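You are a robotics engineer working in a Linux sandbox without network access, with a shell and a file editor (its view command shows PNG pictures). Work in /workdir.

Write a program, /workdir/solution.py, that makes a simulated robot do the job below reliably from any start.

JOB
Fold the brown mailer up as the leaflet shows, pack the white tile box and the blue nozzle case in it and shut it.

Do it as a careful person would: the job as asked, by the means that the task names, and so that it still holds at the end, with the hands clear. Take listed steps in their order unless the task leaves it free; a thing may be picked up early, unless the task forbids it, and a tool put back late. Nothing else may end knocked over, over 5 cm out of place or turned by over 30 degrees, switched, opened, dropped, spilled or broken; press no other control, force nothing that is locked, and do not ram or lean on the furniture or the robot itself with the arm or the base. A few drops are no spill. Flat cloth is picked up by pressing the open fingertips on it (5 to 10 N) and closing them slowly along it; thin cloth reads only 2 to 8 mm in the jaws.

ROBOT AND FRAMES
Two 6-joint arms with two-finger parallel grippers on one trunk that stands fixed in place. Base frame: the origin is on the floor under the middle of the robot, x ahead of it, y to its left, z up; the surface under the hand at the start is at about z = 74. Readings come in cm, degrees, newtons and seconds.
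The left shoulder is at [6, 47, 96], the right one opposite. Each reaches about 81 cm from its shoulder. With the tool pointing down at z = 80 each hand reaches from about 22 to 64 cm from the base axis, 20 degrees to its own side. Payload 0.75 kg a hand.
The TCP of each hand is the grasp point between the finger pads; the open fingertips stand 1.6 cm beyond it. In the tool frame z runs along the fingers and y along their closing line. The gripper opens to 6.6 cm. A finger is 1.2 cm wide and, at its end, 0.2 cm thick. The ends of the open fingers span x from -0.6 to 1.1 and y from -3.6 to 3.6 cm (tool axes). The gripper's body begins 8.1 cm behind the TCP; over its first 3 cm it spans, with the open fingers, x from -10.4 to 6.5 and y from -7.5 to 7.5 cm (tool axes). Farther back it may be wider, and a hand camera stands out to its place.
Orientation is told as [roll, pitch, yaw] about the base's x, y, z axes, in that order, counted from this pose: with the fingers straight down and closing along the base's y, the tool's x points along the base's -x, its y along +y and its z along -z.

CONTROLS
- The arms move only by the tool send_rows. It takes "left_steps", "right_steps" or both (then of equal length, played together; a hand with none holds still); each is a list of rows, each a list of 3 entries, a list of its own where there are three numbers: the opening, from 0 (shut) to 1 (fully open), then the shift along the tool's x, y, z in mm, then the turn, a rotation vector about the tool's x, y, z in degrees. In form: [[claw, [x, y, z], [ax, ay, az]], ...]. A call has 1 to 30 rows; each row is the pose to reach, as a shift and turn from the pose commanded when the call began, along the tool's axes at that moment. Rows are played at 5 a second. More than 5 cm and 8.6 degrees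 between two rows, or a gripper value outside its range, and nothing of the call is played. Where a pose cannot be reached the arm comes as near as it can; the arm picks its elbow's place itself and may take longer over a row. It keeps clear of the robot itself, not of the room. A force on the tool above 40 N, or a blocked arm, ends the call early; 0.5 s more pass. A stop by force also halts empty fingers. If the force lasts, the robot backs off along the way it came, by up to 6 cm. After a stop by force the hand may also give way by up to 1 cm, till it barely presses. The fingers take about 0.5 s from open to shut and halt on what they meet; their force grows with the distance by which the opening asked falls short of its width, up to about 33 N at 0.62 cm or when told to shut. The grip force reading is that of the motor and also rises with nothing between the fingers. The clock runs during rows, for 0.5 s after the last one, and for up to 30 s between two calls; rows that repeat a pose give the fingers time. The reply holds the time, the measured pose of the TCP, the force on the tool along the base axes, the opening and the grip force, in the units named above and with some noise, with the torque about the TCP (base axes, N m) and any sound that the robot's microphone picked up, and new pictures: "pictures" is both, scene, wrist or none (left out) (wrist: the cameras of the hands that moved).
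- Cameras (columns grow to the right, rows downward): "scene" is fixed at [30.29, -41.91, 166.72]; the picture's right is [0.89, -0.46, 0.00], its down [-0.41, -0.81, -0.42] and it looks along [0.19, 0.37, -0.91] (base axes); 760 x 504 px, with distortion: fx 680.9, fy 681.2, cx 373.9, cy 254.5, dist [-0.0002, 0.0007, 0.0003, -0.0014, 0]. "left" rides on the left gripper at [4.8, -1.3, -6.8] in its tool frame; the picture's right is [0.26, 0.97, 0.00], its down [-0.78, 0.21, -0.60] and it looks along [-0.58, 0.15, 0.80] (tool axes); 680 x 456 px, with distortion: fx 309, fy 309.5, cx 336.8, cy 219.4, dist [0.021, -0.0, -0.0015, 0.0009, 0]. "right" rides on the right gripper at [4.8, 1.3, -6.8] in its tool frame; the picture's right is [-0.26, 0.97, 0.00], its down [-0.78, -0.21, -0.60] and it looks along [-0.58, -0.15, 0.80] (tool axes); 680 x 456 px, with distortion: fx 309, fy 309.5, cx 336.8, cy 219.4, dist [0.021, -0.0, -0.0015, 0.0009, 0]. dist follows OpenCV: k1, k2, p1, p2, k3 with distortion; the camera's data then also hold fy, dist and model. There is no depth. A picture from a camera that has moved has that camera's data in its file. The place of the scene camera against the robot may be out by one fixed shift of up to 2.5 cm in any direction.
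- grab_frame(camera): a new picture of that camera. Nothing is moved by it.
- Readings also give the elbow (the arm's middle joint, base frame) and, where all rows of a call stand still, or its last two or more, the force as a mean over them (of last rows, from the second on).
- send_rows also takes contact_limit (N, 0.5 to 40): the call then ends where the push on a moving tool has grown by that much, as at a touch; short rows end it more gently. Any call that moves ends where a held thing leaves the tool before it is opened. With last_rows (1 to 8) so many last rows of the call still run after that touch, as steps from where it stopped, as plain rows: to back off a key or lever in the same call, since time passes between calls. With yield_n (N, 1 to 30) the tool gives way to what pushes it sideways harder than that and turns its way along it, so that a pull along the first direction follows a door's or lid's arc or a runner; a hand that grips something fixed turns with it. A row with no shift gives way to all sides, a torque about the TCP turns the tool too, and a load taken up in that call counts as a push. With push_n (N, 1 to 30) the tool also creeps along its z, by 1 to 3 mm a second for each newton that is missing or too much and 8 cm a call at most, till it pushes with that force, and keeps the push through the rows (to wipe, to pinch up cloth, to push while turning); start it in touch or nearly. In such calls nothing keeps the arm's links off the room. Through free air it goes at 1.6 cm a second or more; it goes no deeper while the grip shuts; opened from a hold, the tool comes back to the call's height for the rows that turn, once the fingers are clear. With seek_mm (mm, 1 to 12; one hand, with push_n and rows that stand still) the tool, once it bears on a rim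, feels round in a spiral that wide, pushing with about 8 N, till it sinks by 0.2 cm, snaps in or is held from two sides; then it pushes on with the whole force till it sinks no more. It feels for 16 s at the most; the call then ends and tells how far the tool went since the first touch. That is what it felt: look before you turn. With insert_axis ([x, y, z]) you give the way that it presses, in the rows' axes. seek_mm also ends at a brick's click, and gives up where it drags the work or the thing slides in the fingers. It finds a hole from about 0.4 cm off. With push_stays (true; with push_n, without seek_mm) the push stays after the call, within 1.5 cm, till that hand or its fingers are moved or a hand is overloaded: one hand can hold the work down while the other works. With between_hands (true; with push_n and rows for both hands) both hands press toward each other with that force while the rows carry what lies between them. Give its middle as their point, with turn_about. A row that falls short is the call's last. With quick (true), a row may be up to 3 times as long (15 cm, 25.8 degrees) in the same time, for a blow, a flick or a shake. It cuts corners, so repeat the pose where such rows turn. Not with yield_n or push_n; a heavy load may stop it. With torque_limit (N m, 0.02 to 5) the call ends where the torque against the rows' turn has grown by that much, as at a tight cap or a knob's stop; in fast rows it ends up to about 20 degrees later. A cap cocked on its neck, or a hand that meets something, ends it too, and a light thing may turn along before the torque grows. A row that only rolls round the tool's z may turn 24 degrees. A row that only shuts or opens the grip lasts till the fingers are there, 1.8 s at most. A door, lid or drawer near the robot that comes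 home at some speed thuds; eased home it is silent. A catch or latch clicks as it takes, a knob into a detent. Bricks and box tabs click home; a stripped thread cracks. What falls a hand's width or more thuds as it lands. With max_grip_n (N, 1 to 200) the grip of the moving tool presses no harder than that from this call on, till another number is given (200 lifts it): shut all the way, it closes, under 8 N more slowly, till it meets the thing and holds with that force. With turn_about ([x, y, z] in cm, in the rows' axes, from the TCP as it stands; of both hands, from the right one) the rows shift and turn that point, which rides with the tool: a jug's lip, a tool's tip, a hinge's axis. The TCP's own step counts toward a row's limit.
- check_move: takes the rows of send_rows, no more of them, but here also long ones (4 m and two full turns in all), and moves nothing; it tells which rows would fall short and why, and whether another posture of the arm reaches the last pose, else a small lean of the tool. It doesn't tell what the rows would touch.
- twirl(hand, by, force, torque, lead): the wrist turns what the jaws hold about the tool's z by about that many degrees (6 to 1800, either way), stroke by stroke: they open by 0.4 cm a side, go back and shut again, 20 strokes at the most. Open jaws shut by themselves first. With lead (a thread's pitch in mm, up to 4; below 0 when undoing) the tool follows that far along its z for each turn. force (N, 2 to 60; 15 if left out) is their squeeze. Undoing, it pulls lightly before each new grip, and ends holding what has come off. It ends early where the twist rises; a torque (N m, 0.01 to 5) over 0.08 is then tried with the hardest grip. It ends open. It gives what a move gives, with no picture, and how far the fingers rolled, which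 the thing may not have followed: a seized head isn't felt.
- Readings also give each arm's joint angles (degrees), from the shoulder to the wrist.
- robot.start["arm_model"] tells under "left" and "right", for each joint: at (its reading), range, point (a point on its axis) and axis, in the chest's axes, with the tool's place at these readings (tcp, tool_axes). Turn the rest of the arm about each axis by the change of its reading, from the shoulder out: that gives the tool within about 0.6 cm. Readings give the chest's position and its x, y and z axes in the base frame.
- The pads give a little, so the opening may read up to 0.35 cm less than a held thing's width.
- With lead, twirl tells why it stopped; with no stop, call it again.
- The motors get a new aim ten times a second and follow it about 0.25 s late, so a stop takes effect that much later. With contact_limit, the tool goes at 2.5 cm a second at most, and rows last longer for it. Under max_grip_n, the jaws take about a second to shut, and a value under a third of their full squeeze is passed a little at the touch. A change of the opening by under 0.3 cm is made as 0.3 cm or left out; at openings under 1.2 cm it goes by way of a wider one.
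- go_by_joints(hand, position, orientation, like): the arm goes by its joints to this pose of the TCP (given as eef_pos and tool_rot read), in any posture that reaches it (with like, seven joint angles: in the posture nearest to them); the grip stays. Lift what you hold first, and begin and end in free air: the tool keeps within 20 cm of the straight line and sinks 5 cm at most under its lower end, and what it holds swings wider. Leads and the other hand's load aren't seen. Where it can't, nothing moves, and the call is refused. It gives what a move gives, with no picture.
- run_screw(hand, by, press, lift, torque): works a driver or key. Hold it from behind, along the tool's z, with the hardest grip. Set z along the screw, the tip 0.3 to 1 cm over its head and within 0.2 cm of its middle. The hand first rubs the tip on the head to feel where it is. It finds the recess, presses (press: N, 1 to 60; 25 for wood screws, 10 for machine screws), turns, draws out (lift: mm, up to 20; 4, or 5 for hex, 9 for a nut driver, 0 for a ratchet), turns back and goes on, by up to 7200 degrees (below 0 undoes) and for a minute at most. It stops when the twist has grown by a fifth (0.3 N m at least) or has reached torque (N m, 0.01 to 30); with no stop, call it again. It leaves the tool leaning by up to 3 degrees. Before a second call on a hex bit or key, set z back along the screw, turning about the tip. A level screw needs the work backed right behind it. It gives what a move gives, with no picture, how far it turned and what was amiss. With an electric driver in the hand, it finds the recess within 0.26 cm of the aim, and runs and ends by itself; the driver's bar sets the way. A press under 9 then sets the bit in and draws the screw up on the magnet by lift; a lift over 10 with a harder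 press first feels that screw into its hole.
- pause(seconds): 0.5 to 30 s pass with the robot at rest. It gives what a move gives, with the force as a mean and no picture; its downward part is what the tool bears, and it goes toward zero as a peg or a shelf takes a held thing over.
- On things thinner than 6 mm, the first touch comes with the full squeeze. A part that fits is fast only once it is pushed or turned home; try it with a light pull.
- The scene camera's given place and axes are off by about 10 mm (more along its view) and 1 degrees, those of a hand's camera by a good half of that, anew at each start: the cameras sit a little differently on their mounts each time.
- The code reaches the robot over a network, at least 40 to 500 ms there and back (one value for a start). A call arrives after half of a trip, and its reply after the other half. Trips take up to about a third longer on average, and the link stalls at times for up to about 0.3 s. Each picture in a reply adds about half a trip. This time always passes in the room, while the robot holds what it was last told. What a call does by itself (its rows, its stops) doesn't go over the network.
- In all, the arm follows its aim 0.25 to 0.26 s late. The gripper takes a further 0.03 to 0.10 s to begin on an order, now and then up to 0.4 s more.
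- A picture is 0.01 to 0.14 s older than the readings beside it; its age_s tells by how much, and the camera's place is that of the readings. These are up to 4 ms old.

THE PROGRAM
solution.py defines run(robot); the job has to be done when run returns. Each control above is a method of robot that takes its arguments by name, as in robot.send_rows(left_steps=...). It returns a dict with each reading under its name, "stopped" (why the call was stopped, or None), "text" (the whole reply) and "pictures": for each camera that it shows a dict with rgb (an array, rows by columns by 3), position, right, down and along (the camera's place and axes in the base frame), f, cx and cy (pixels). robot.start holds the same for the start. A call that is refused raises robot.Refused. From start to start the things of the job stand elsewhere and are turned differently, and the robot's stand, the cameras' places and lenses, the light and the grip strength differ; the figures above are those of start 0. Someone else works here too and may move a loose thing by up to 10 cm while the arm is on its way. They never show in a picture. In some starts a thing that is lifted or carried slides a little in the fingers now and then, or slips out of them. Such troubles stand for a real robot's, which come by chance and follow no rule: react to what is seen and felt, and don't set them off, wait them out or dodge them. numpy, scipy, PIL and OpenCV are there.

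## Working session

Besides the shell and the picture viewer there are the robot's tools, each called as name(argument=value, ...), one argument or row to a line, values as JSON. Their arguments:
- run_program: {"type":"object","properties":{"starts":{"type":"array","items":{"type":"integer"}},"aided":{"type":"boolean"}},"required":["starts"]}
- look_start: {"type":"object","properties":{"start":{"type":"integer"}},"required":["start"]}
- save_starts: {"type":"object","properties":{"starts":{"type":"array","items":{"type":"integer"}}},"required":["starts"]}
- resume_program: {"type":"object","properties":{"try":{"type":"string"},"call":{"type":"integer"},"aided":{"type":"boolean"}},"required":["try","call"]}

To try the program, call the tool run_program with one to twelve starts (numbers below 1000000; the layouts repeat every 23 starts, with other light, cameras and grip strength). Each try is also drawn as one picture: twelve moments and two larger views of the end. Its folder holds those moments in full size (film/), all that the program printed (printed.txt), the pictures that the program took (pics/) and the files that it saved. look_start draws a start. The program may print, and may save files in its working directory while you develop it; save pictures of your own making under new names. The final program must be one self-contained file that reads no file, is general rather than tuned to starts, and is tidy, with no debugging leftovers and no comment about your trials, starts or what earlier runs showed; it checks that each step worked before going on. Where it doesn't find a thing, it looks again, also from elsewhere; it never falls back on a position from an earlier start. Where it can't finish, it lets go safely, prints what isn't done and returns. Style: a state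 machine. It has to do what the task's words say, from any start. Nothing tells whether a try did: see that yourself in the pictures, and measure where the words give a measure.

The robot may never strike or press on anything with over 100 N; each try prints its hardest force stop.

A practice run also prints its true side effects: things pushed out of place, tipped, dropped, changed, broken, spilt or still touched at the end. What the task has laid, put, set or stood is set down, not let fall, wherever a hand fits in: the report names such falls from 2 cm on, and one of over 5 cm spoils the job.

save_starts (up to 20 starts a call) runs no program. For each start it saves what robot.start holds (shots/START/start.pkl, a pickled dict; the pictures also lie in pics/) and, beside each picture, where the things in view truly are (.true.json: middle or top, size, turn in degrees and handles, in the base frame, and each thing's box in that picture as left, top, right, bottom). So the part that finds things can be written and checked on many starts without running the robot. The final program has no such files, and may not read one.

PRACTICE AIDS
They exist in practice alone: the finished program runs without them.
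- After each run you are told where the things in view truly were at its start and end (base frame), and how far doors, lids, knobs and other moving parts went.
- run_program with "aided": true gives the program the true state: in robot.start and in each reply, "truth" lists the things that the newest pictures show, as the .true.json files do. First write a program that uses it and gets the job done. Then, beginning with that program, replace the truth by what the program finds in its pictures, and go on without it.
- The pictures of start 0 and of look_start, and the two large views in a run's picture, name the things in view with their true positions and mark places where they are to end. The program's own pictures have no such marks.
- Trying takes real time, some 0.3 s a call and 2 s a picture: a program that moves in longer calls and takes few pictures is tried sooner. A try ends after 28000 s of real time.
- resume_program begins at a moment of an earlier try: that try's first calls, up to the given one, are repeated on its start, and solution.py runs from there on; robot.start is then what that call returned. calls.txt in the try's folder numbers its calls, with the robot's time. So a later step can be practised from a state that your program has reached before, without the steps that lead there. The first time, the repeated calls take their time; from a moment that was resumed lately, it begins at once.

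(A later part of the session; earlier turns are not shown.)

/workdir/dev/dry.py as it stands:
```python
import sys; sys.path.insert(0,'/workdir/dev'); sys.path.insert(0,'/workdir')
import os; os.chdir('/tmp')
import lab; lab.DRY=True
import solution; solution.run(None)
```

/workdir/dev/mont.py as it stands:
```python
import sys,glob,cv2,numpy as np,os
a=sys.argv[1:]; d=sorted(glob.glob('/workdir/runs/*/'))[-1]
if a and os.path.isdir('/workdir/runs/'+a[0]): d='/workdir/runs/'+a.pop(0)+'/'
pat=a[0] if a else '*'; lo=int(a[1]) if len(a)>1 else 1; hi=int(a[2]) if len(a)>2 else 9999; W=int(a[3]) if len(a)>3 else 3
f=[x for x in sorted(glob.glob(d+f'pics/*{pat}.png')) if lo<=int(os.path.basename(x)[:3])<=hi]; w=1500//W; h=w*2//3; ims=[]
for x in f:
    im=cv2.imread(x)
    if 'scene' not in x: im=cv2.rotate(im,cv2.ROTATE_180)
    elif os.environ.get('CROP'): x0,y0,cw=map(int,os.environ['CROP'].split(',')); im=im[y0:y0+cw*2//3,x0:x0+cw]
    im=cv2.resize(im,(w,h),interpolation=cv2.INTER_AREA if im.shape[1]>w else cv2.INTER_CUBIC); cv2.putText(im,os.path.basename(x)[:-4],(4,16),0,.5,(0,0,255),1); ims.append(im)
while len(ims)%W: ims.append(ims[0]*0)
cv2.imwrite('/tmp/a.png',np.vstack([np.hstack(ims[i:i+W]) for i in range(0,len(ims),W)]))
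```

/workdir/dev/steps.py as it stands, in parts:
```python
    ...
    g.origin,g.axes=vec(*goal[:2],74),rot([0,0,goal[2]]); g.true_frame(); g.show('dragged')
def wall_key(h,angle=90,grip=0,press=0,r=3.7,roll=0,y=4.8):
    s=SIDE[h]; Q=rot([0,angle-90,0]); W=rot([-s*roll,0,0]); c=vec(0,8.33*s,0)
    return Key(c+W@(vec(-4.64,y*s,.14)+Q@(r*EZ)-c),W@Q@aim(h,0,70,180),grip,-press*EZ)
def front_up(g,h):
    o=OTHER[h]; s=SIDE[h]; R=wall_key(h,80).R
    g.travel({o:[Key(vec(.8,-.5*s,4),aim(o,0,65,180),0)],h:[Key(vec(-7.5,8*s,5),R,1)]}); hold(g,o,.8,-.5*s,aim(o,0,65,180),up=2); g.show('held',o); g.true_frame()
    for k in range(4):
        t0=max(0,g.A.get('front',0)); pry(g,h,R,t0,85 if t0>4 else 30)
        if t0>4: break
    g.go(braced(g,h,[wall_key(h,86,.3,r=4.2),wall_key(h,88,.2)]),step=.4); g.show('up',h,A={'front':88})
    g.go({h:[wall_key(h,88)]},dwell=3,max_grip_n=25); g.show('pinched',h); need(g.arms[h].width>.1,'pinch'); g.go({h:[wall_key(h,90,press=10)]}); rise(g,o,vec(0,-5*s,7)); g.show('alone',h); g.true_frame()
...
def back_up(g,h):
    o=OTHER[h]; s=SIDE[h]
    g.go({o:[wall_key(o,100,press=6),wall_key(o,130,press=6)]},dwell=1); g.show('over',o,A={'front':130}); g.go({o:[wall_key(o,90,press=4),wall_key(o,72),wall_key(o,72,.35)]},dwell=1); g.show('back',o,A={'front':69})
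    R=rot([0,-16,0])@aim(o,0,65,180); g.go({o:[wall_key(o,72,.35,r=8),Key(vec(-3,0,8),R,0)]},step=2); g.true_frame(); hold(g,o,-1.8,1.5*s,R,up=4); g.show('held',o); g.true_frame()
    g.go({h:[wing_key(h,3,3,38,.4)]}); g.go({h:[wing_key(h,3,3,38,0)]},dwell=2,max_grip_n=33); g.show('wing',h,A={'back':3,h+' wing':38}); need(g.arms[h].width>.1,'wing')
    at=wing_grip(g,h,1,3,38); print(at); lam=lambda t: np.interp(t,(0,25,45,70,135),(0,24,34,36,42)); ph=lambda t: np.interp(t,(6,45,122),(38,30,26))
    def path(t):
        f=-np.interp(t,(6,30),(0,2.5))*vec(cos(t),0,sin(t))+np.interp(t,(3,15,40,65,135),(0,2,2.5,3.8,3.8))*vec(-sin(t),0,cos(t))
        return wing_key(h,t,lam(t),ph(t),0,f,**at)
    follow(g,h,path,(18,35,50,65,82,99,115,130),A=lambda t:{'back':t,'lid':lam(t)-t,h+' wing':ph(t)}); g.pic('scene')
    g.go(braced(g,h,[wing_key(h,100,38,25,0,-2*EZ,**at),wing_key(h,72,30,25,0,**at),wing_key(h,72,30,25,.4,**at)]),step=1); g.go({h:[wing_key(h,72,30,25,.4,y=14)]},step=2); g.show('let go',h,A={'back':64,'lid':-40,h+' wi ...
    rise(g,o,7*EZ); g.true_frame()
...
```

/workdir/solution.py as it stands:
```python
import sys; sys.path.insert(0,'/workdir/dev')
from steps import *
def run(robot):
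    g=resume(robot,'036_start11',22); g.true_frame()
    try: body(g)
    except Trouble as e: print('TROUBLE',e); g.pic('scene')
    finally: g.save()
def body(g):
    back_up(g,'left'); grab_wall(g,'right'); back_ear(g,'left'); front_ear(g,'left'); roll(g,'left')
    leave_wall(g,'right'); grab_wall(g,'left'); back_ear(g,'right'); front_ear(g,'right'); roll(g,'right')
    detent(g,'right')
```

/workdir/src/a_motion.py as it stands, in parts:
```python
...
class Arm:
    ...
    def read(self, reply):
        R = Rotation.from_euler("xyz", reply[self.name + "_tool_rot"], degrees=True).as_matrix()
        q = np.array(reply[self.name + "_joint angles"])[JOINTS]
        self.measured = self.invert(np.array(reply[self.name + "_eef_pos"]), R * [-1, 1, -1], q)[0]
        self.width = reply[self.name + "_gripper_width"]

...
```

```bash
cd /workdir; cat dev/geo.py; cat runs/037_start11/out.txt | cut -c1-200 | tail -50; ls runs/037_start11 runs/037_start11/pics
```

```text
import numpy as np, cv2, pickle
from kin import *
np.set_printoptions(precision=2,suppress=True,linewidth=170)
def cs(a): return np.cos(np.radians(a)),np.sin(np.radians(a))
def arc(cx,cy,r,a0,a1,n): return [(cx+r*np.cos(a),cy+r*np.sin(a)) for a in np.radians(np.linspace(a0,a1,n))]
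def rect(x0,x1,y0,y1): return [(x0,y0),(x1,y0),(x1,y1),(x0,y1)]
def sym(h): return h+[(x,-y) for x,y in h[::-1]]
PAN={'base':(None,None,None,rect(-4.64,4.64,-8.33,8.33)),
 'F':('base',(-4.64,0),(-1,0),sym(arc(-10.7,0,1.1,15,90,4)+[(-10.7,8),(-4.64,8)])),
 'B':('base',(4.64,0),(1,0),rect(4.64,10.75,-8,8)),
 'L':('B',(10.75,0),(1,0),rect(10.75,19.7,-7.2,7.2)),
 'T':('L',(19.7,0),(1,0),sym([(19.7,6.7)]+arc(22.9,4.4,2.3,90,0,5)))}
for n,s in(('l',1),('r',-1)):
    m=lambda P,sx=1:[(sx*x,s*y) for x,y in P]
    ear=[(4.95,8),(10.55,8),(10.45,9.7),(8.9,12.2),(5.3,12.2),(4.95,11.9)]
    PAN[n+'FE']=('F',(0,8*s),(0,s),m(ear,-1)); PAN[n+'BE']=('B',(0,8*s),(0,s),m(ear))
    PAN[n+'W']=('L',(0,7.2*s),(0,s),m([(10.95,7.2),(11.6,9.2),(13,11),(14.9,12.3),(17.2,12.3),(19.1,7.2)]))
    PAN[n+'O']=('base',(0,8.33*s),(0,s),m(rect(-4.78,4.78,8.33,14.43)))
    PAN[n+'P']=(n+'O',(0,14.43*s),(0,s),m(rect(-4.38,4.38,14.43,15.1)))
    PAN[n+'I']=(n+'P',(0,15.1*s),(0,s),m([(-4.35,15.1),(4.35,15.1),(4.05,21.05),(-4.05,21.05)]))
def frames(A):
    T={}
    for n,(par,pt,d,_) in PAN.items():
        if par is None: T[n]=(np.eye(3),np.zeros(3)); continue
        R,t=T[par]; Q=rod(np.array([d[1],-d[0],0.]),np.radians(A.get(n,0))); p=np.array([*pt,.14]); T[n]=(R@Q,t+R@(p-Q@p))
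    return T
def on(A,n,x,y,z=.14): R,t=frames(A)[n]; return R@[x,y,z]+t
DT={}
for n,v in PAN.items():
    im=np.full((700,700),255,np.uint8); cv2.fillPoly(im,[np.round((np.array(v[3])+35)*10).astype(np.int32)],0); DT[n]=cv2.distanceTransform(im,cv2.DIST_L2,5)/10
def blk(x0,x1,y0,y1,b0,b1,d=.6):
    g=[np.linspace(a,b,max(2,int(abs(b-a)/d)+1)) for a,b in((x0,x1),(y0,y1),(-b0,-b1))]; P=np.stack(np.meshgrid(*g,indexing='ij'),-1)
    k=np.ones(P.shape[:3],bool); k[1:-1,1:-1,1:-1]=0; return P[k]
def fing():
    o=[]
    for b in np.arange(0,9.7,.35):
        u=min(b/7,1); o.append(blk(-.1-2.7*u,1+1.3*u,0,.25+2.45*u,b,b+.01,.4))
    return np.vstack(o)
FG=fing()
def parts(g,hand):
    w=3.3*g; cy=-1.3 if hand=='left' else 1.3; f=FG+[0,w,0]; near=FG[:,2]>-1.3
    P={'tip+':f[near],'tip-':f[near]*[1,-1,1],'f+':f[~near],'f-':f[~near]*[1,-1,1],'rail':blk(-3.3,3.3,-7.6,7.6,9.7,12.3),'cam':blk(3.5,6.3,cy-1.4,cy+1.4,7.8,10.5),
       'mount':blk(-10.6,-4,-2.2,2.2,11,15.5),'body':blk(-3.3,3.3,-3.5,3.5,12.3,24,1.)}
    return P
def cloud(p,R,g,hand): return {k:v@R.T+p for k,v in parts(g,hand).items()}
def clear(p,R,g,hand,A,lim=1.0):
    T=frames(A); out={}
    for k,P in cloud(p,R,g,hand).items():
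        if P[:,2].min()<lim and k[:3]!='tip': out[k+'/table']=round(P[:,2].min(),1)
        for n,(Q,t) in T.items():
            if n=='base' or (abs(Q[2,2]-1)<1e-6 and abs(t[2])<1e-6): continue
            U=(P-t)@Q; ij=np.clip(np.round((U[:,:2]+35)*10).astype(int),0,699); d=DT[n][ij[:,1],ij[:,0]]; dz=U[:,2]-.14
            D=np.hypot(d,np.maximum(np.abs(dz)-.14,0)); m=D.min()
            if m<lim:
                z=dz[d==0]
                if len(z) and z.min()<.14 and z.max()>-.14: m=-min(z.max()+.14,.14-z.min())
                out[k+'/'+n]=round(m,1)
    return out
def apart(a,b):
    from scipy.spatial import cKDTree
    P=np.vstack(list(cloud(*a,'left').values())); Q=np.vstack(list(cloud(*b,'right').values())); return round(cKDTree(P).query(Q)[0].min(),1)
def tool(z,x):
    z=unit(z); x=np.array(x,float); x=unit(x-z*(x@z)); return np.stack([x,np.cross(z,x),z],1)
_s=pickle.load(open('/workdir/shots/11/start.pkl','rb')); CH={h:Chain(_s['arm_model'][h]) for h in('left','right')}
def joints(h,p,R,q0=None,c=(32,0,74)):
    P=np.array(c)+p-1.6*R[:,2]
    if q0 is not None: return CH[h].ik(P,R,q0)
    best=None
    for j4 in(0,70,-70):
        for j7 in(0,110,-110):
            r=CH[h].ik(P,R,[45,30,100,j4,50,j7]); k=r[1]+r[2]+(r[0][4]<0)*.5
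            if best is None or k<best[0]-1e-2: best=(k,r)
    return best[1]
def aim(az,el,roll,sy):
    """az: 0 = straight from own side, + = from the lid's side; roll 0 = camera below; + turns the camera toward +X"""
    ca,sa=cs(az); ce,se=cs(el); b=np.array([sa*ce,sy*ca*ce,se]); x0=np.array([sa*se,sy*ca*se,-ce]); t=np.array([ca,-sy*sa,0]); c,s=cs(roll)
    return tool(-b,c*x0+s*t)
def fmt(d): return ' '.join(f'{k}={v}' for k,v in d.items())
def fingerpose(p,R,g,side):
    y=R[:,1]*np.sign(R[:,1]@side); return np.array(p,float)-y*3.3*g-R[:,0]*.45
#24 wing t=61.1 |l[14.6  8.6  1.6] d[ 0.4  0.5 -0.2] F[10 -3 -2] w0.2 |box[36.1, -0.1] 2 F=88 L=3 lW=38
{'x': np.float64(14.660986814783827), 'y': np.float64(8.759536092283811)}
#25 follow 20 0.0 t=63.0 |l[14.   8.8  4.1] d[ 0.2  0.3 -0.2] F[14 -5 -8] w0.2 |box[36.0, -0.1] 2 t5 F=94 B=6 L=3 lW=35
#26 follow 35 0.3 t=64.8 |l[13.2  8.9  6.2] d[0.4 0.4 0.1] F[14 -4 -7] w0.2 |box[35.9, -0.1] 2 t10 lO=2 rO=2 F=100 B=8 L=6 lW=32
#27 follow 50 0.5 t=66.5 |l[12.2  9.3  7.8] d[0.7 0.7 0.3] F[15 -3 -6] w0.2 |box[35.6, 0.0] 3 t15 lO=3 rO=3 F=106 B=10 L=5 lW=29
#28 follow 65 0.8 t=68.1 |l[11.1  9.6  9. ] d[1.1 1.1 0.5] F[16  0 -4] w0.2 |box[35.3, 0.1] 5 t18 lO=2 rO=3 F=110 B=12 L=5 lW=28
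#29 follow 65 1.7 t=69.3 |l[11.   9.6  9.1] d[1.  1.1 0.6] F[16 -1 -2] w0.2 |box[35.3, 0.1] 5 t19 lO=2 rO=3 F=111 B=12 L=5 lW=28
#30 follow 80 2.4 t=70.8 |l[ 9.8 10.2  9.6] d[1.4 1.6 0.5] F[19  2 -1] w0.2 |box[35.0, 0.2] 7 t18 lO=2 rO=3 rFE=-2 F=112 B=17 L=6 lW=26
#31 follow 80 3.9 t=71.9 |l[ 9.6 10.2  9.6] d[1.2 1.6 0.6] F[16  6  1] w0.2 |box[35.0, 0.2] 7 t16 lO=2 rO=3 rFE=-2 F=112 B=22 L=3 lW=27
#32 follow 80 4.0 t=73.0 |l[ 9.4 10.1  9.6] d[1.  1.6 0.5] F[12  9  1] w0.2 |box[35.1, 0.2] 7 t14 lO=2 rO=3 rFE=-2 F=110 B=29 lW=27
#33 follow 95 4.0 t=74.6 |l[6.9 9.7 9.2] d[ 0.1  1.1 -0. ] F[15  8  2] w0.2 |box[35.4, 0.2] 6 F=96 B=74 L=-27 lW=26
#34 follow 110 4.0 t=76.1 |l[5.2 9.6 9.4] d[0.1 1.  0.5] F[11 11 12] w0.2 |box[35.4, 0.1] 6 F=96 B=90 L=-40 lW=23
#35 follow 122 4.0 t=77.6 |l[2.1 8.7 7.3] d[-1.8  0.1 -1.1] F[ 6  7 12] w0.2 |box[36.1, -0.4] 4 F=96 B=137 L=-91 lW=23
#38 let go t=82.7 |l[ 9.1 13.4  9.9] d[ 0.1  0.1 -0. ] F[ 8 -4 -9] w2.69 |box[36.5, -0.6] 2 F=89 B=67 L=-44? lW=17
#40 ear0 t=86.2 |l[ 8.1 10.8  2.6] d[ 0.2 -0.   0.2] F[-8  5  4] w0.0 |box[36.5, -0.6] 2 F=89 B=67 L=-44 lW=17
#41 ear t=89.7 |l[4.4 8.4 4.3] d[0.9 0.6 0.1] F[-6  8  4] w0.0 |box[36.5, -0.6] 2 lBE=88 F=89 B=84 L=-44 lW=16
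#42 ear off t=91.9 |l[ 5.  13.5  5.7] d[ 0. -0. -0.] F[ 9 -6 -8] w0.0 |box[36.5, -0.6] 2 lBE=44 F=88 B=67 L=-44? lW=16
#44 ear0 t=95.3 |l[-6.  11.   3.9] d[0.1 0.1 0.1] F[ 2 -1  4] w0.0 |box[36.5, -0.5] 2 lBE=44 F=88 B=67 L=-44? lW=16?
#45 ear t=100.1 |l[-2.3  5.6  3.9] d[0.6 0.4 0.1] F[1 0 1] w0.0 |box[36.5, -0.5] 2 lFE=156 lBE=44 F=88 B=67 L=-44 lW=16
#46 ear off t=102.1 |l[-1.   7.   8.4] d[0.3 0.3 0.1] F[ 0 -1 -8] w0.0 |box[36.5, -0.5] 2 lFE=81 lBE=44 F=88 B=67 L=-44 lW=16
#49 tilt t=108.1 |r[-4.8 -5.1  4.8] d[-0.1  0.3  0.5] F[ 6  9 -2] w0.23 |l[ 1.  22.8  1.2] d[ 0.5 -0.2  0.5] F[-3  1  5] w0.0 |box[36.3, -0.7] 3 t6 rO=3 rP=3 lFE=80 lBE=44 F=89 B=66 L=-44? lW=16?
#51 under t=112.1 |r[-5.  -5.   3.9] d[-0.1 -0.2  0.1] F[7 9 7] w0.2 |l[ 0.8 19.3  0.8] d[0.3 0.1 0.1] F[-5  5  5] w0.0 |box[36.6, -1.2] 2 lO=8 lP=7 lI=6 lFE=80 lBE=44 F=83 B=65 L=-44? lW=16
#52 roll (25, 15, 0) t=115.0 |l[ 0.8 17.4  5.4] d[0.4 0.2 0.2] F[ 0  2 -8] w0.0 |box[36.4, -1.7] 2 lO=26 lP=12 lI=11 lFE=80 lBE=44 F=83 B=64 L=-44? lW=16
#53 roll (55, 18, 0) t=117.7 |l[ 0.9 13.2  8.8] d[0.4 0.1 0.2] F[ 0  2 -5] w0.0 |box[36.4, -1.7] 2 lO=52 lP=10 lI=9 lFE=81 lBE=62 F=83 B=51 L=-44? lW=16
#54 roll (90, 20, 5) t=120.7 |l[0.9 7.6 9.4] d[0.4 0.3 0.2] F[-6  8  3] w0.0 |box[36.4, -1.7] 2 lO=88 lP=8 lI=6 lFE=89 lBE=88 F=90 B=50 L=-44? lW=16
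#55 roll (90, 20, 5) t=122.7 |l[0.5 9.5 7.3] d[0.1 0.3 0.1] F[1 0 5] w5.58 |box[36.4, -1.7] 2 lO=90 lP=6 lI=5 lFE=90 lBE=89 F=90 B=50 L=-44? lW=16
#56 roll (90, 50, 10) t=124.2 |l[1.  8.2 6.5] d[0.5 0.2 0.2] F[-6  7  6] w5.89 |box[36.4, -1.7] 2 lO=90 lP=33 lI=12 lFE=90 lBE=90 F=90 B=50 L=-44? lW=16
#57 roll (90, 85, 10) t=126.3 |l[1.1 7.3 5.1] d[0.6 0.1 0.3] F[-6  7  4] w5.58 |box[36.4, -1.7] 2 lO=90 lP=74 lI=13 lFE=90 lBE=90 F=90 B=50 L=-44 lW=16
#58 roll (90, 90, 40) t=127.8 |l[0.9 6.9 3.8] d[ 0.5 -0.1  0.5] F[-6  7  3] w4.6 |box[36.4, -1.7] 2 lO=90 lP=76 lI=51 lFE=89 lBE=89 F=90 B=50 L=-44 lW=16
#59 roll (90, 80, 80) t=129.2 |l[0.8 7.3 3.2] d[ 0.4 -0.2  0.5] F[-6  6  5] w2.65 |box[36.4, -1.7] 2 lO=88 lP=81 lI=77 lFE=89 lBE=89 F=90 B=51 L=-44 lW=16
#60 el 75 t=130.5 |l[0.7 7.3 3.2] d[ 0.3 -0.3  0.3] F[  8 -13   0] w1.52 |box[36.4, -1.7] 3 lO=89 lP=79 lI=90 lFE=89 lBE=90 F=90 B=51 L=-44 lW=16
#61 el 70 t=132.0 |l[0.6 7.4 3.2] d[ 0.2 -0.2  0.3] F[ 10 -15   0] w1.64 |box[36.3, -1.6] 3 lO=89 lP=68 lI=102 lFE=89 lBE=89 F=90 B=51 L=-44 lW=16
#62 el 80 t=133.9 |l[0.6 7.5 3.2] d[ 0.2 -0.1  0.3] F[-9 10  5] w1.25 |box[36.3, -1.6] 3 lO=89 lP=73 lI=100 lFE=89 lBE=89 F=90 B=51 L=-44 lW=16
#63 el 88 t=135.7 |l[0.6 7.7 3.2] d[ 0.2 -0.2  0.3] F[-5  6  7] w0.86 |box[36.3, -1.6] 3 lO=90 lP=70 lI=110 lFE=89 lBE=89 F=90 B=51 L=-44 lW=16
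#64 el 94 t=137.4 |l[0.6 7.7 3.2] d[ 0.2 -0.2  0.3] F[-10  12   5] w0.86 |box[36.3, -1.6] 3 lO=90 lP=77 lI=103 lFE=90 lBE=90 F=90 B=51 L=-44 lW=16
#66 up t=140.6 |l[0.5 8.1 8.8] d[ 0.1  0.1 -0.1] F[ 1 -1 -7] w2.96 |box[36.3, -1.6] 3 lO=90 lP=75 lI=104 lFE=89 lBE=89 F=90 B=51 L=-44? lW=16
#71 took t=150.8 |l[-4.5  5.2  3.7] d[ 0.1  0.4 -0.2] F[ 0  0 14] w0.2 |box[36.3, -1.5] 4 lO=90 lP=75 lI=104 lFE=89? lBE=89 F=90 B=52 L=-44? lW=16
#73 left it t=155.3 |l[-4.7  5.2  3.7] d[-0.   0.4 -0.2] F[-1 -1 15] w0.2 |box[36.3, -1.5] 4 lO=90 lP=75 lI=104 lFE=89? lBE=89 F=88 B=52 L=-44 lW=16
#75 ear0 t=160.4 |r[  8.8 -11.1   1.9] d[ 0.4 -0.2  0.3] F[-7 -6  6] w0.0 |box[36.3, -1.5] 3 lO=90 lP=75 lI=104 lFE=89? lBE=89 F=88 B=52 L=-44 lW=16?
#76 ear t=164.0 |r[ 6.  -9.   4.5] d[ 1.4 -1.3  0. ] F[ -6 -10   4] w0.0 |box[36.3, -1.5] 4 t2 lO=90 lP=75 lI=104 lFE=89? lBE=89 rBE=43 F=90 B=75 L=-44 lW=16?
#77 ear off t=166.2 |r[  5.9 -13.5   5.8] d[ 0.1 -0.   0.1] F[10  5 -9] w0.0 |box[36.1, -1.6] 2 lO=90 lP=75 lI=104 lFE=89? lBE=89 rBE=20 F=89 B=75 L=-44 lW=16?
TROUBLE ear
runs/037_start11:
calls.txt
film
film.png
log.pkl
out.txt
pics
printed.txt
solution.py

runs/037_start11/pics:
049_scene.json
049_scene.png
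089_scene.json
089_scene.png
102_scene.json
102_scene.png
```

View /workdir/start0/pics/000_scene.png

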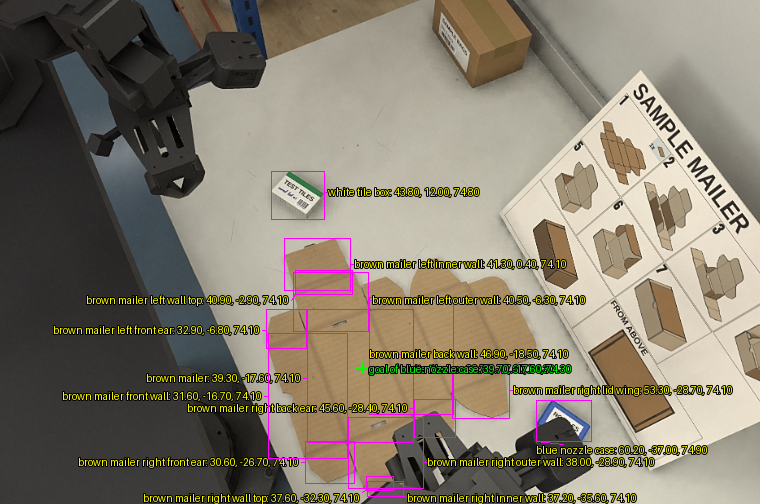

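```bash
cd /workdir; CROP=180,120,400 python3 dev/mont.py 037_start11 scene 1 200 3; cat runs/037_start11/printed.txt | head -30
```

```text
(no output)
```

View /tmp/a.png

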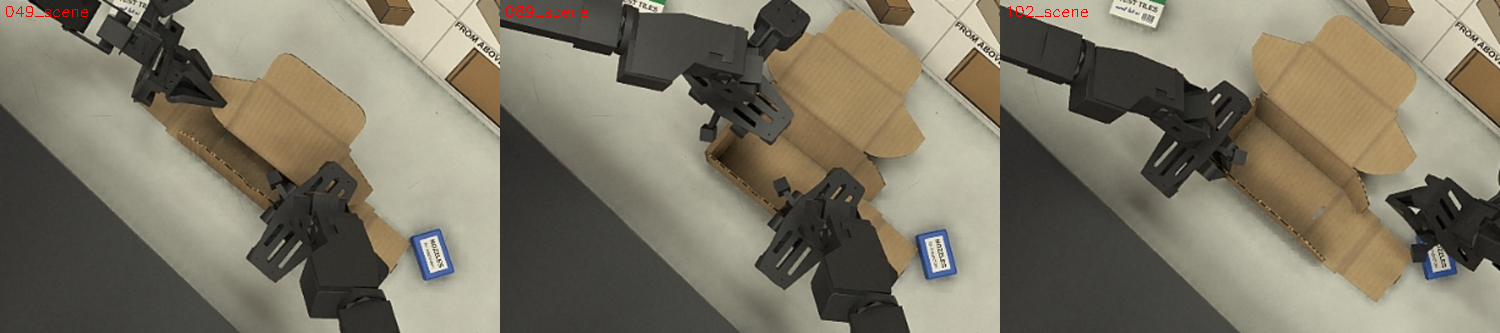

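```bash
cd /workdir; python3 - <<'E'
s=open('dev/steps.py').read()
s=s.replace("""def wall_key(h,angle=90,grip=0,press=0,r=3.7,roll=0,y=4.8):
    s=SIDE[h]; Q=rot([0,angle-90,0]); W=rot([-s*roll,0,0]); c=vec(0,8.33*s,0)
    return Key(c+W@(vec(-4.64,y*s,.14)+Q@(r*EZ)-c),W@Q@aim(h,0,70,180),grip,-press*EZ)""",
"""def wall_key(h,angle=90,grip=0,press=0,r=3.7,roll=0,y=4.8):
    s=SIDE[h]; Q=rot([0,angle-90,0]); W=rot([-s*roll,0,0]); c=vec(0,8.33*s,0)
    return Key(c+W@(vec(-4.64,y*s,.14)+Q@(r*EZ)-c),W@rot([0,max(angle,83)-90,0])@aim(h,0,70,180),grip,-press*EZ)""")
s=s.replace("R=rot([0,-16,0])@aim(o,0,65,180)","R=rot([0,-10,0])@aim(o,0,68,180)")
s=s.replace("R=wall_key(h,80).R","R=rot([0,-10,0])@aim(h,0,70,180)")
open('dev/steps.py','w').write(s)
E
python3 dev/dry.py 2>&1 | cut -c1-210
```

```text
over t=2 apart=14.4 | r [-2.3 -4.8  3. ] q[ 41  55  66  41  79 119] tip+/F=-0.1 tip-/F=-0.1 f+/F=-0.1 f-/F=-0.1
back t=5 apart=20.8 | r [-5.8 -4.8  3.7] q[ 58  29 107  13  22 132] tip-/F=0.4 f-/F=0.2
held t=11 apart=14.1 | r [-1.8  1.5  0.3] q[ 59  43  89   9  23 135] 
wing t=14 apart=11.5 | l [13.8  8.   1.2] q[ 26  50  87  84  43 -38] tip+/lW=-0.1 tip-/lW=-0.2 f+/lW=-0.1 f-/lW=-0.2
{'x': np.float64(13.80374522297955), 'y': np.float64(8.33129516716515)}
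follow 18 0.0 t=16 apart=10.6 | l [13.2  8.1  3.6] q[ 27  44  98 103  38 -66] tip+/lW=-0.1 tip-/lW=-0.1 f+/lW=-0.1 f-/lW=-0.1
follow 35 0.0 t=18 apart=9.9 | l [12.   8.2  5.7] q[ 29  41 105 120  41 -91] tip+/lW=-0.1 tip-/lW=-0.1 f+/lW=-0.1 f-/lW=-0.1
follow 50 0.0 t=19 apart=9.8 | l [10.8  8.2  7. ] q[  29   39  110  127   44 -102] tip+/lW=-0.1 tip-/lW=-0.1 f+/lW=-0.1 f-/lW=-0.1
follow 65 0.0 t=21 apart=9.4 | l [9.4 8.2 7.9] q[  30   37  113  130   45 -105] tip+/lW=-0.1 tip-/lW=-0.1 f+/lW=-0.1 f-/lW=-0.1
follow 82 0.0 t=22 apart=8.1 | l [7.6 8.2 8.5] q[  32   35  117  134   47 -110] tip+/lW=-0.1 tip-/lW=-0.1 f+/lW=-0.1 f-/lW=-0.1
follow 99 0.0 t=24 apart=6.8 | l [5.7 8.2 8.5] q[  33   34  121  138   50 -115] tip+/lW=-0.1 tip-/lW=-0.1 f+/lW=-0.1 f-/lW=-0.1
follow 115 0.0 t=25 apart=6.0 | l [4.1 8.2 8. ] q[  35   34  124  142   53 -120] tip+/lW=-0.1 tip-/lW=-0.1 f+/lW=-0.1 f-/lW=-0.1
follow 130 0.0 t=27 apart=5.7 | l [2.7 8.2 7.2] q[  36   36  126  145   56 -125] tip+/lW=-0.1 tip-/lW=-0.1 f+/lW=-0.1 f-/lW=-0.1
let go t=31 apart=10.8 | l [ 7.7 13.4 10. ] q[ 22  31 121 119  53 -97] 
took t=39 apart=16.6 | r [-4.6 -4.8  3.8] q[ 54  32 101  22  31 123] tip+/F=-0.1 tip-/F=-0.1 f+/F=-0.1 f-/F=-0.1
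ear0 t=42 apart=15.5 | l [ 8.  10.9  2.3] q[ 28  39 102  80  39 -34] tip+/lBE=0.5 tip-/lBE=0.3 f+/lBE=0.2 f-/lBE=-0.1
ear t=46 apart=10.1 | l [3.1 6.5 4. ] q[ 37  35 106  85  33 -32] tip+/lBE=0.2 tip-/lBE=0.1 f-/lBE=0.5
ear off t=48 apart=17.1 | l [ 4.7 13.2  6.1] q[ 27  29 113  80  39 -35] 
ear0 t=51 apart=8.3 | l [-6.  10.9  3.8] q[ 47  26 110  33  38  27] tip-/lFE=0.6 f+/lFE=0.5 f-/lFE=0.3
ear t=56 apart=3.1 | l [-2.9  5.2  3.8] q[49 35 93 29 44 34] tip+/F=0.5 tip+/lFE=-0.1 tip-/F=0.6 tip-/lFE=-0.2 f+/F=0.4 f+/lFE=-0.1 f-/F=0.5 f-/lFE=-0.1
ear off t=58 apart=6.5 | l [-1.4  6.7  8.3] q[46 30 92 27 51 35] 
tilt t=63 apart=27.8 | r [-4.6 -5.4  4.3] q[ 51  29 108  42  25 102] tip+/F=-0.1 tip-/F=-0.1 f+/F=-0.1 f+/rFE=0.3 f-/F=-0.1 f-/rFE=0.3 | l [ 0.4 23.   0.7] q[ 15  31 130  93  42 -65] 
under t=67 apart=22.2 | r [-4.8 -4.8  3.8] q[ 55  31 103  19  28 126] tip+/F=-0.4 tip-/F=0.1 f+/F=-0.5 f-/F=0.1 | l [ 0.4 19.2  0.7] q[ 22  32 127  96  40 -62] tip+/lI=0.1 tip-/lI=0.3
roll (25, 15, 0) t=69 apart=20.4 | l [ 0.4 17.2  5.2] q[ 25  24 126  89  39 -49] tip+/lI=0.0 tip-/lI=-0.4 f+/lI=-0.1 f-/lI=-0.3
roll (55, 18, 0) t=72 apart=15.4 | l [ 0.4 13.1  8.6] q[ 31  21 121  83  37 -35] tip+/lI=0.1 tip-/lI=-0.1 f-/lI=0.1
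roll (90, 20, 5) t=75 apart=9.6 | l [0.4 7.3 9.2] q[ 38  25 113  80  33 -24] tip+/lI=0.1 tip-/lI=0.0
roll (90, 20, 5) t=77 apart=9.6 | l [0.4 9.2 7.3] q[ 36  26 116  85  34 -33] tip-/lI=0.0
roll (90, 50, 10) t=78 apart=8.5 | l [0.4 8.  6.2] q[ 39  28 112  74  30 -20] tip-/lI=0.1
roll (90, 85, 10) t=79 apart=7.6 | l [0.4 7.2 4.8] q[ 42  30 106  54  29   2] tip-/lI=0.1
roll (90, 90, 40) t=81 apart=5.4 | l [0.4 7.  3.3] q[46 33 99 30 33 26] tip+/lFE=0.3 tip-/lI=0.1
roll (90, 80, 80) t=82 apart=4.3 | l [0.4 7.5 2.7] q[47 35 95 19 39 37] tip+/lFE=-0.0 tip+/lO=0.3 tip-/lI=0.1 f+/lFE=0.4 f-/lP=0.5 f-/lI=0.2
el 76 t=83 apart=4.2 | l [0.4 7.6 2.9] q[48 35 94 17 40 39] tip+/lFE=0.0 tip+/lO=-0.3 tip-/lO=0.3 tip-/lI=0.3 f+/lFE=-0.4 f+/lO=-0.5 f+/lP=0.1 f-/lFE=0.4 f-/lO=-0.2 f-/lP=-2.2 f-/lI=-0.7
el 85 t=85 apart=2.4 | l [0.4 7.6 2.9] q[50 38 87  7 51 49] tip+/lFE=0.2 tip+/lO=-0.1 tip-/lO=0.5 tip-/lI=0.1 f+/lFE=-0.2 f+/lO=-0.7 f+/lP=-2.2 f+/lI=0.1 f-/lO=0.3 f-/lP=-2.2 f-/lI=-0.9
el 94 t=87 apart=1.1 | l [0.4 7.9 2.9] q[52 42 78  1 62 54] tip+/lFE=0.0 tip+/lO=-0.3 tip-/lFE=0.6 tip-/lO=0.3 tip-/lI=0.3 f+/lFE=-0.1 f+/lO=-0.8 f+/lP=-2.1 f+/lI=-0.2 f-/lO=0.4 f-/lP=-0.2 f-/lI=-1.0
up t=90 apart=4.0 | l [0.4 8.  8.9] q[51 34 81  4 65 52] 
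left it t=94 apart=9.2 | r [ -4.6 -12.   10.1] q[ 47  16 113  22  37 117] 
took t=102 apart=11.8 | l [-4.6  4.8  3.8] q[ 53  31 101  24  32 128] tip+/F=-0.1 tip-/F=-0.1 f+/F=-0.1 f+/lP=0.4 f+/lI=0.4 f-/F=-0.1 f-/lP=0.4 f-/lI=0.3
ear0 t=106 apart=15.5 | r [  8.  -10.9   2.3] q[ 29  41  98  72  40 -33] tip+/rBE=0.4 tip-/rBE=0.6 f+/rBE=-0.0 f-/rBE=0.2
ear t=110 apart=10.1 | r [ 3.1 -6.5  4. ] q[ 37  37 104  77  34 -31] tip+/rBE=0.1 tip-/rBE=0.2 f+/rBE=0.5
ear off t=112 apart=17.1 | r [  4.7 -13.2   6.1] q[ 28  31 109  72  40 -34] 
ear0 t=115 apart=8.3 | r [ -6.  -10.9   3.8] q[ 48  27 109  29  38  23] tip+/rFE=0.6 f+/rFE=0.3 f-/rFE=0.5
ear t=120 apart=3.1 | r [-2.9 -5.2  3.8] q[50 36 92 25 44 30] tip+/F=0.6 tip+/rFE=-0.2 tip-/F=0.5 tip-/rFE=-0.1 f+/F=0.5 f+/rFE=-0.1 f-/F=0.4 f-/rFE=-0.1
ear off t=122 apart=6.5 | r [-1.4 -6.7  8.3] q[47 31 91 23 51 31] 
tilt t=127 apart=27.8 | l [-4.6  5.4  4.3] q[ 51  28 109  44  25 107] tip+/F=-0.1 tip-/F=-0.1 f+/F=-0.1 f+/lFE=0.2 f+/lO=0.3 f+/lP=0.2 f+/lI=0.2 f-/F=-0.1 f-/lFE=0.2 f-/lO=0.3 f-/lP=-0.3 f-/lI=-0.2 | r [  0.4 -
under t=131 apart=22.2 | l [-4.8  4.8  3.8] q[ 55  30 103  20  29 132] tip+/F=0.1 tip-/F=-0.4 f+/F=0.1 f-/F=-0.5 f-/lP=0.4 f-/lI=0.3 | r [  0.4 -19.2   0.7] q[ 22  34 123  86  40 -59] tip+/rI=0.2 tip-/rI=-0.0 f
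roll (25, 15, 0) t=133 apart=20.4 | r [  0.4 -17.2   5.2] q[ 25  26 122  80  40 -47] tip+/rI=-0.4 tip-/rI=0.0 f+/rI=-0.3 f-/rI=-0.1
roll (55, 18, 0) t=136 apart=15.4 | r [  0.4 -13.1   8.6] q[ 31  23 118  75  38 -35] tip+/rI=-0.1 tip-/rI=0.1 f+/rI=0.1
roll (90, 20, 5) t=139 apart=9.6 | r [ 0.4 -7.3  9.2] q[ 39  26 110  73  35 -25] tip+/rI=0.0 tip-/rI=0.1
roll (90, 20, 5) t=141 apart=9.6 | r [ 0.4 -9.2  7.3] q[ 36  28 113  77  35 -33] tip+/rI=0.0
roll (90, 50, 10) t=142 apart=8.5 | r [ 0.4 -8.   6.2] q[ 39  29 110  68  32 -21] tip+/rI=0.1
roll (90, 85, 10) t=143 apart=7.6 | r [ 0.4 -7.2  4.8] q[ 43  31 104  49  30  -1] tip+/rI=0.1
roll (90, 90, 40) t=145 apart=5.4 | r [ 0.4 -7.   3.3] q[47 34 98 27 33 22] tip+/rI=0.1 tip-/rFE=0.3
roll (90, 80, 80) t=146 apart=4.3 | r [ 0.4 -7.5  2.7] q[48 36 94 16 38 33] tip+/rI=0.1 tip-/rFE=-0.0 tip-/rO=0.3 f+/rP=0.5 f+/rI=0.2 f-/rFE=0.4
el 76 t=147 apart=4.2 | r [ 0.4 -7.6  2.9] q[49 36 93 14 40 35] tip+/rO=0.3 tip+/rI=0.3 tip-/rFE=0.0 tip-/rO=-0.3 f+/rFE=0.4 f+/rO=-0.2 f+/rP=-2.2 f+/rI=-0.7 f-/rFE=-0.4 f-/rO=-0.5 f-/rP=0.1
el 85 t=149 apart=2.4 | r [ 0.4 -7.6  2.9] q[51 39 86  4 50 45] tip+/rO=0.5 tip+/rI=0.1 tip-/rFE=0.2 tip-/rO=-0.1 f+/rO=0.3 f+/rP=-2.2 f+/rI=-0.9 f-/rFE=-0.2 f-/rO=-0.7 f-/rP=-2.2 f-/rI=0.1
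el 94 t=151 apart=1.1 | r [ 0.4 -7.9  2.9] q[54 43 78 -3 60 51] tip+/rFE=0.6 tip+/rO=0.3 tip+/rI=0.3 tip-/rFE=0.0 tip-/rO=-0.3 f+/rO=0.4 f+/rP=-0.2 f+/rI=-1.0 f-/rFE=-0.1 f-/rO=-0.8 f-/rP=-2.1 f-/rI=-0.2
up t=154 apart=4.0 | r [ 0.4 -8.   8.9] q[52 35 80  0 63 49] 
moved t=164 apart=9.5 | l [-4.6 -4.8  3.8] q[ 59  44  76  17  42 142] tip+/F=-0.1 tip-/F=-0.1 f+/F=-0.1 f-/F=-0.1
wing t=167 apart=7.6 | r [ 9.9 -8.1  7.3] q[ 28  42 103 108  49 -83] tip+/rW=0.3 tip-/rW=0.1 f-/rW=0.2
push 64 0 t=168 apart=8.0 | r [10.2 -8.1  6.7] q[ 27  44  98  99  51 -65] tip+/rW=0.3 tip-/rW=0.1 f-/rW=0.2 | l [-4.6 -4.8  3.8] q[ 59  44  76  17  42 142] tip+/F=-0.1 tip-/F=-0.1 f+/F=-0.1 f-/F=-0.1
push 70 1.5 t=170 apart=7.6 | r [ 9.6 -8.1  6.9] q[ 27  43 100  99  51 -65] tip+/rW=0.3 tip-/rW=0.1 f-/rW=0.2 | l [-4.6 -4.8  3.8] q[ 59  44  76  17  42 142] tip+/F=-0.1 tip-/F=-0.1 f+/F=-0.1 f-/F=-0.1
push 80 3 t=171 apart=7.0 | r [ 8.6 -8.1  7.2] q[ 28  41 103 101  51 -67] tip+/rW=0.3 tip-/rW=0.1 f-/rW=0.2 | l [-4.6 -4.8  3.8] q[ 59  44  76  17  42 142] tip+/F=-0.1 tip-/F=-0.1 f+/F=-0.1 f-/F=-0.1
push 86 4 t=173 apart=6.7 | r [ 8.  -8.1  7.3] q[ 28  41 104 102  51 -68] tip+/rW=0.3 tip-/rW=0.1 f-/rW=0.2 | l [-4.6 -4.8  3.8] q[ 59  44  76  17  42 142] tip+/F=-0.1 tip-/F=-0.1 f+/F=-0.1 f-/F=-0.1
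push 90 5 t=174 apart=6.6 | r [ 7.5 -8.1  7.3] q[ 29  40 105 102  50 -69] tip+/rW=0.3 tip-/rW=0.1 f-/rW=0.2 | l [-4.6 -4.8  3.8] q[ 59  44  76  17  42 142] tip+/F=-0.1 tip-/F=-0.1 f+/F=-0.1 f-/F=-0.1
pushed t=178 apart=7.4 | r [  5.  -13.4  10.4] q[  26   31  126  124   57 -121] 
```

resume_program(
  try="036_start11",
  call=22,
  aided=true,
)

```text
start 11: the program ran to its end; ended at 158 s after 51 calls; force stops 0; side effects: lab mailer front is still touched; picture: runs/038_start11/film.png
truly, at the start (base frame, cm): brown mailer middle [32.0, 5.1, 74.1], turned -94.0 degrees; white tile box middle [40.5, 28.8, 74.8], turned -66.0 degrees; brown mailer inside top [32.4, 5.1, 74.3], turned -94.0 degrees; blue nozzle case middle [42.2, -24.0, 74.9], turned -121.0 degrees; brown mailer right inner wall middle [30.8, -13.0, 74.1], turned to -0.0 degrees (shut 90.0, open 0.0); brown mailer right wall top middle [31.0, -9.7, 74.1], turned to -0.0 degrees (shut 90.0, open 0.0); brown mailer left inner wall middle [33.2, 23.1, 74.1], turned to -0.0 degrees (shut 90.0, open 0.0); brown mailer right outer wall middle [31.2, -6.3, 74.1], turned to -0.0 degrees (shut 90.0, open 0.0); brown mailer right back ear middle [38.9, -5.4, 74.1], turned to 0.0 degrees (shut 90.0, open 0.0); brown mailer left wall top middle [33.0, 19.8, 74.1], turned to -0.0 degrees (shut 90.0, open 0.0); brown mailer left back ear middle [40.2, 14.6, 74.1], turned to 0.0 degrees (shut 90.0, open 0.0); brown mailer left outer wall middle [32.8, 16.5, 74.1], turned to -0.0 degrees (shut 90.0, open 0.0); brown mailer right front ear middle [23.8, -4.4, 74.1], turned to -0.0 degrees (shut 90.0, open 0.0); brown mailer left lid wing middle [47.8, 13.5, 74.1], turned to 0.0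 degrees (shut 90.0, open 0.0); brown mailer right lid wing middle [46.5, -5.3, 74.1], turned to 0.0 degrees (shut 90.0, open 0.0); brown mailer back wall middle [39.7, 4.6, 74.1], turned to -0.0 degrees (shut 90.0, open 0.0)
truly, at the end (base frame, cm): brown mailer middle [35.7, -1.2, 74.1], turned -90.0 degrees; white tile box middle [40.5, 28.8, 74.8], turned -66.0 degrees; brown mailer inside top [36.1, -1.2, 74.3], turned -90.0 degrees; blue nozzle case middle [42.2, -24.0, 74.9], turned -121.0 degrees; brown mailer left inner wall middle [35.7, 8.1, 81.1], turned to 44.1 degrees (shut 90.0, open 0.0); brown mailer front wall middle [31.1, -1.2, 77.2], turned to 90.4 degrees (shut 90.0, open 0.0); brown mailer right front ear middle [31.1, -11.2, 77.0], turned to 0.1 degrees (shut 90.0, open 0.0); brown mailer left front ear middle [33.1, 6.9, 77.0], turned to 86.3 degrees (shut 90.0, open 0.0); brown mailer left outer wall middle [35.7, 9.0, 76.6], turned to 52.8 degrees (shut 90.0, open 0.0); brown mailer right outer wall middle [35.7, -12.6, 74.2], turned to 0.9 degrees (shut 90.0, open 0.0); brown mailer right wall top middle [35.8, -16.0, 74.3], turned to 1.2 degrees (shut 90.0, open 0.0); brown mailer left lid wing middle [48.2, 8.1, 80.5], turned to 17.2 degrees (shut 90.0, open 0.0); brown mailer back wall middle [42.2, -1.2, 76.7], turned to 54.6 degrees (shut 90.0, open 0.0); brown mailer right back ear middle [42.1, -11.2, 76.5], turned to -1.4 degrees (shut 90.0, open 0.0); brown mailer right inner wall middle [35.8, -19.3, 74.4], turned to 0.1 degrees (shut 90.0, open 0.0); brown mailer lid middle [48.4, -1.2, 79.9], turned to -44.9 degrees (shut 90.0, open 0.0)
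truly, parts that move: brown mailer right inner wall turns from 90 (shut) to 0 (open) degrees: -0 at the start, -0 to 0.2 on the way, 0.1 at the end; brown mailer right wall top turns from 90 (shut) to 0 (open) degrees: -0 at the start, -0 to 2.4 on the way, 1.2 at the end; brown mailer left inner wall turns from 90 (shut) to 0 (open) degrees: -0 at the start, -0 to 76.2 on the way, 44.1 at the end; brown mailer right outer wall turns from 90 (shut) to 0 (open) degrees: -0 at the start, -0 to 3.4 on the way, 0.9 at the end; brown mailer right back ear turns from 90 (shut) to 0 (open) degrees: 0 at the start, -1.4 to 1.4 on the way, -1.4 at the end; brown mailer left wall top turns from 90 (shut) to 0 (open) degrees: -0 at the start, -0 to 90.5 on the way, 53.7 at the end; brown mailer left back ear turns from 90 (shut) to 0 (open) degrees: 0 at the start, -1.4 to 122.8 on the way, 64.5 at the end; brown mailer left outer wall turns from 90 (shut) to 0 (open) degrees: -0 at the start, -0 to 90.4 on the way, 52.8 at the end
```

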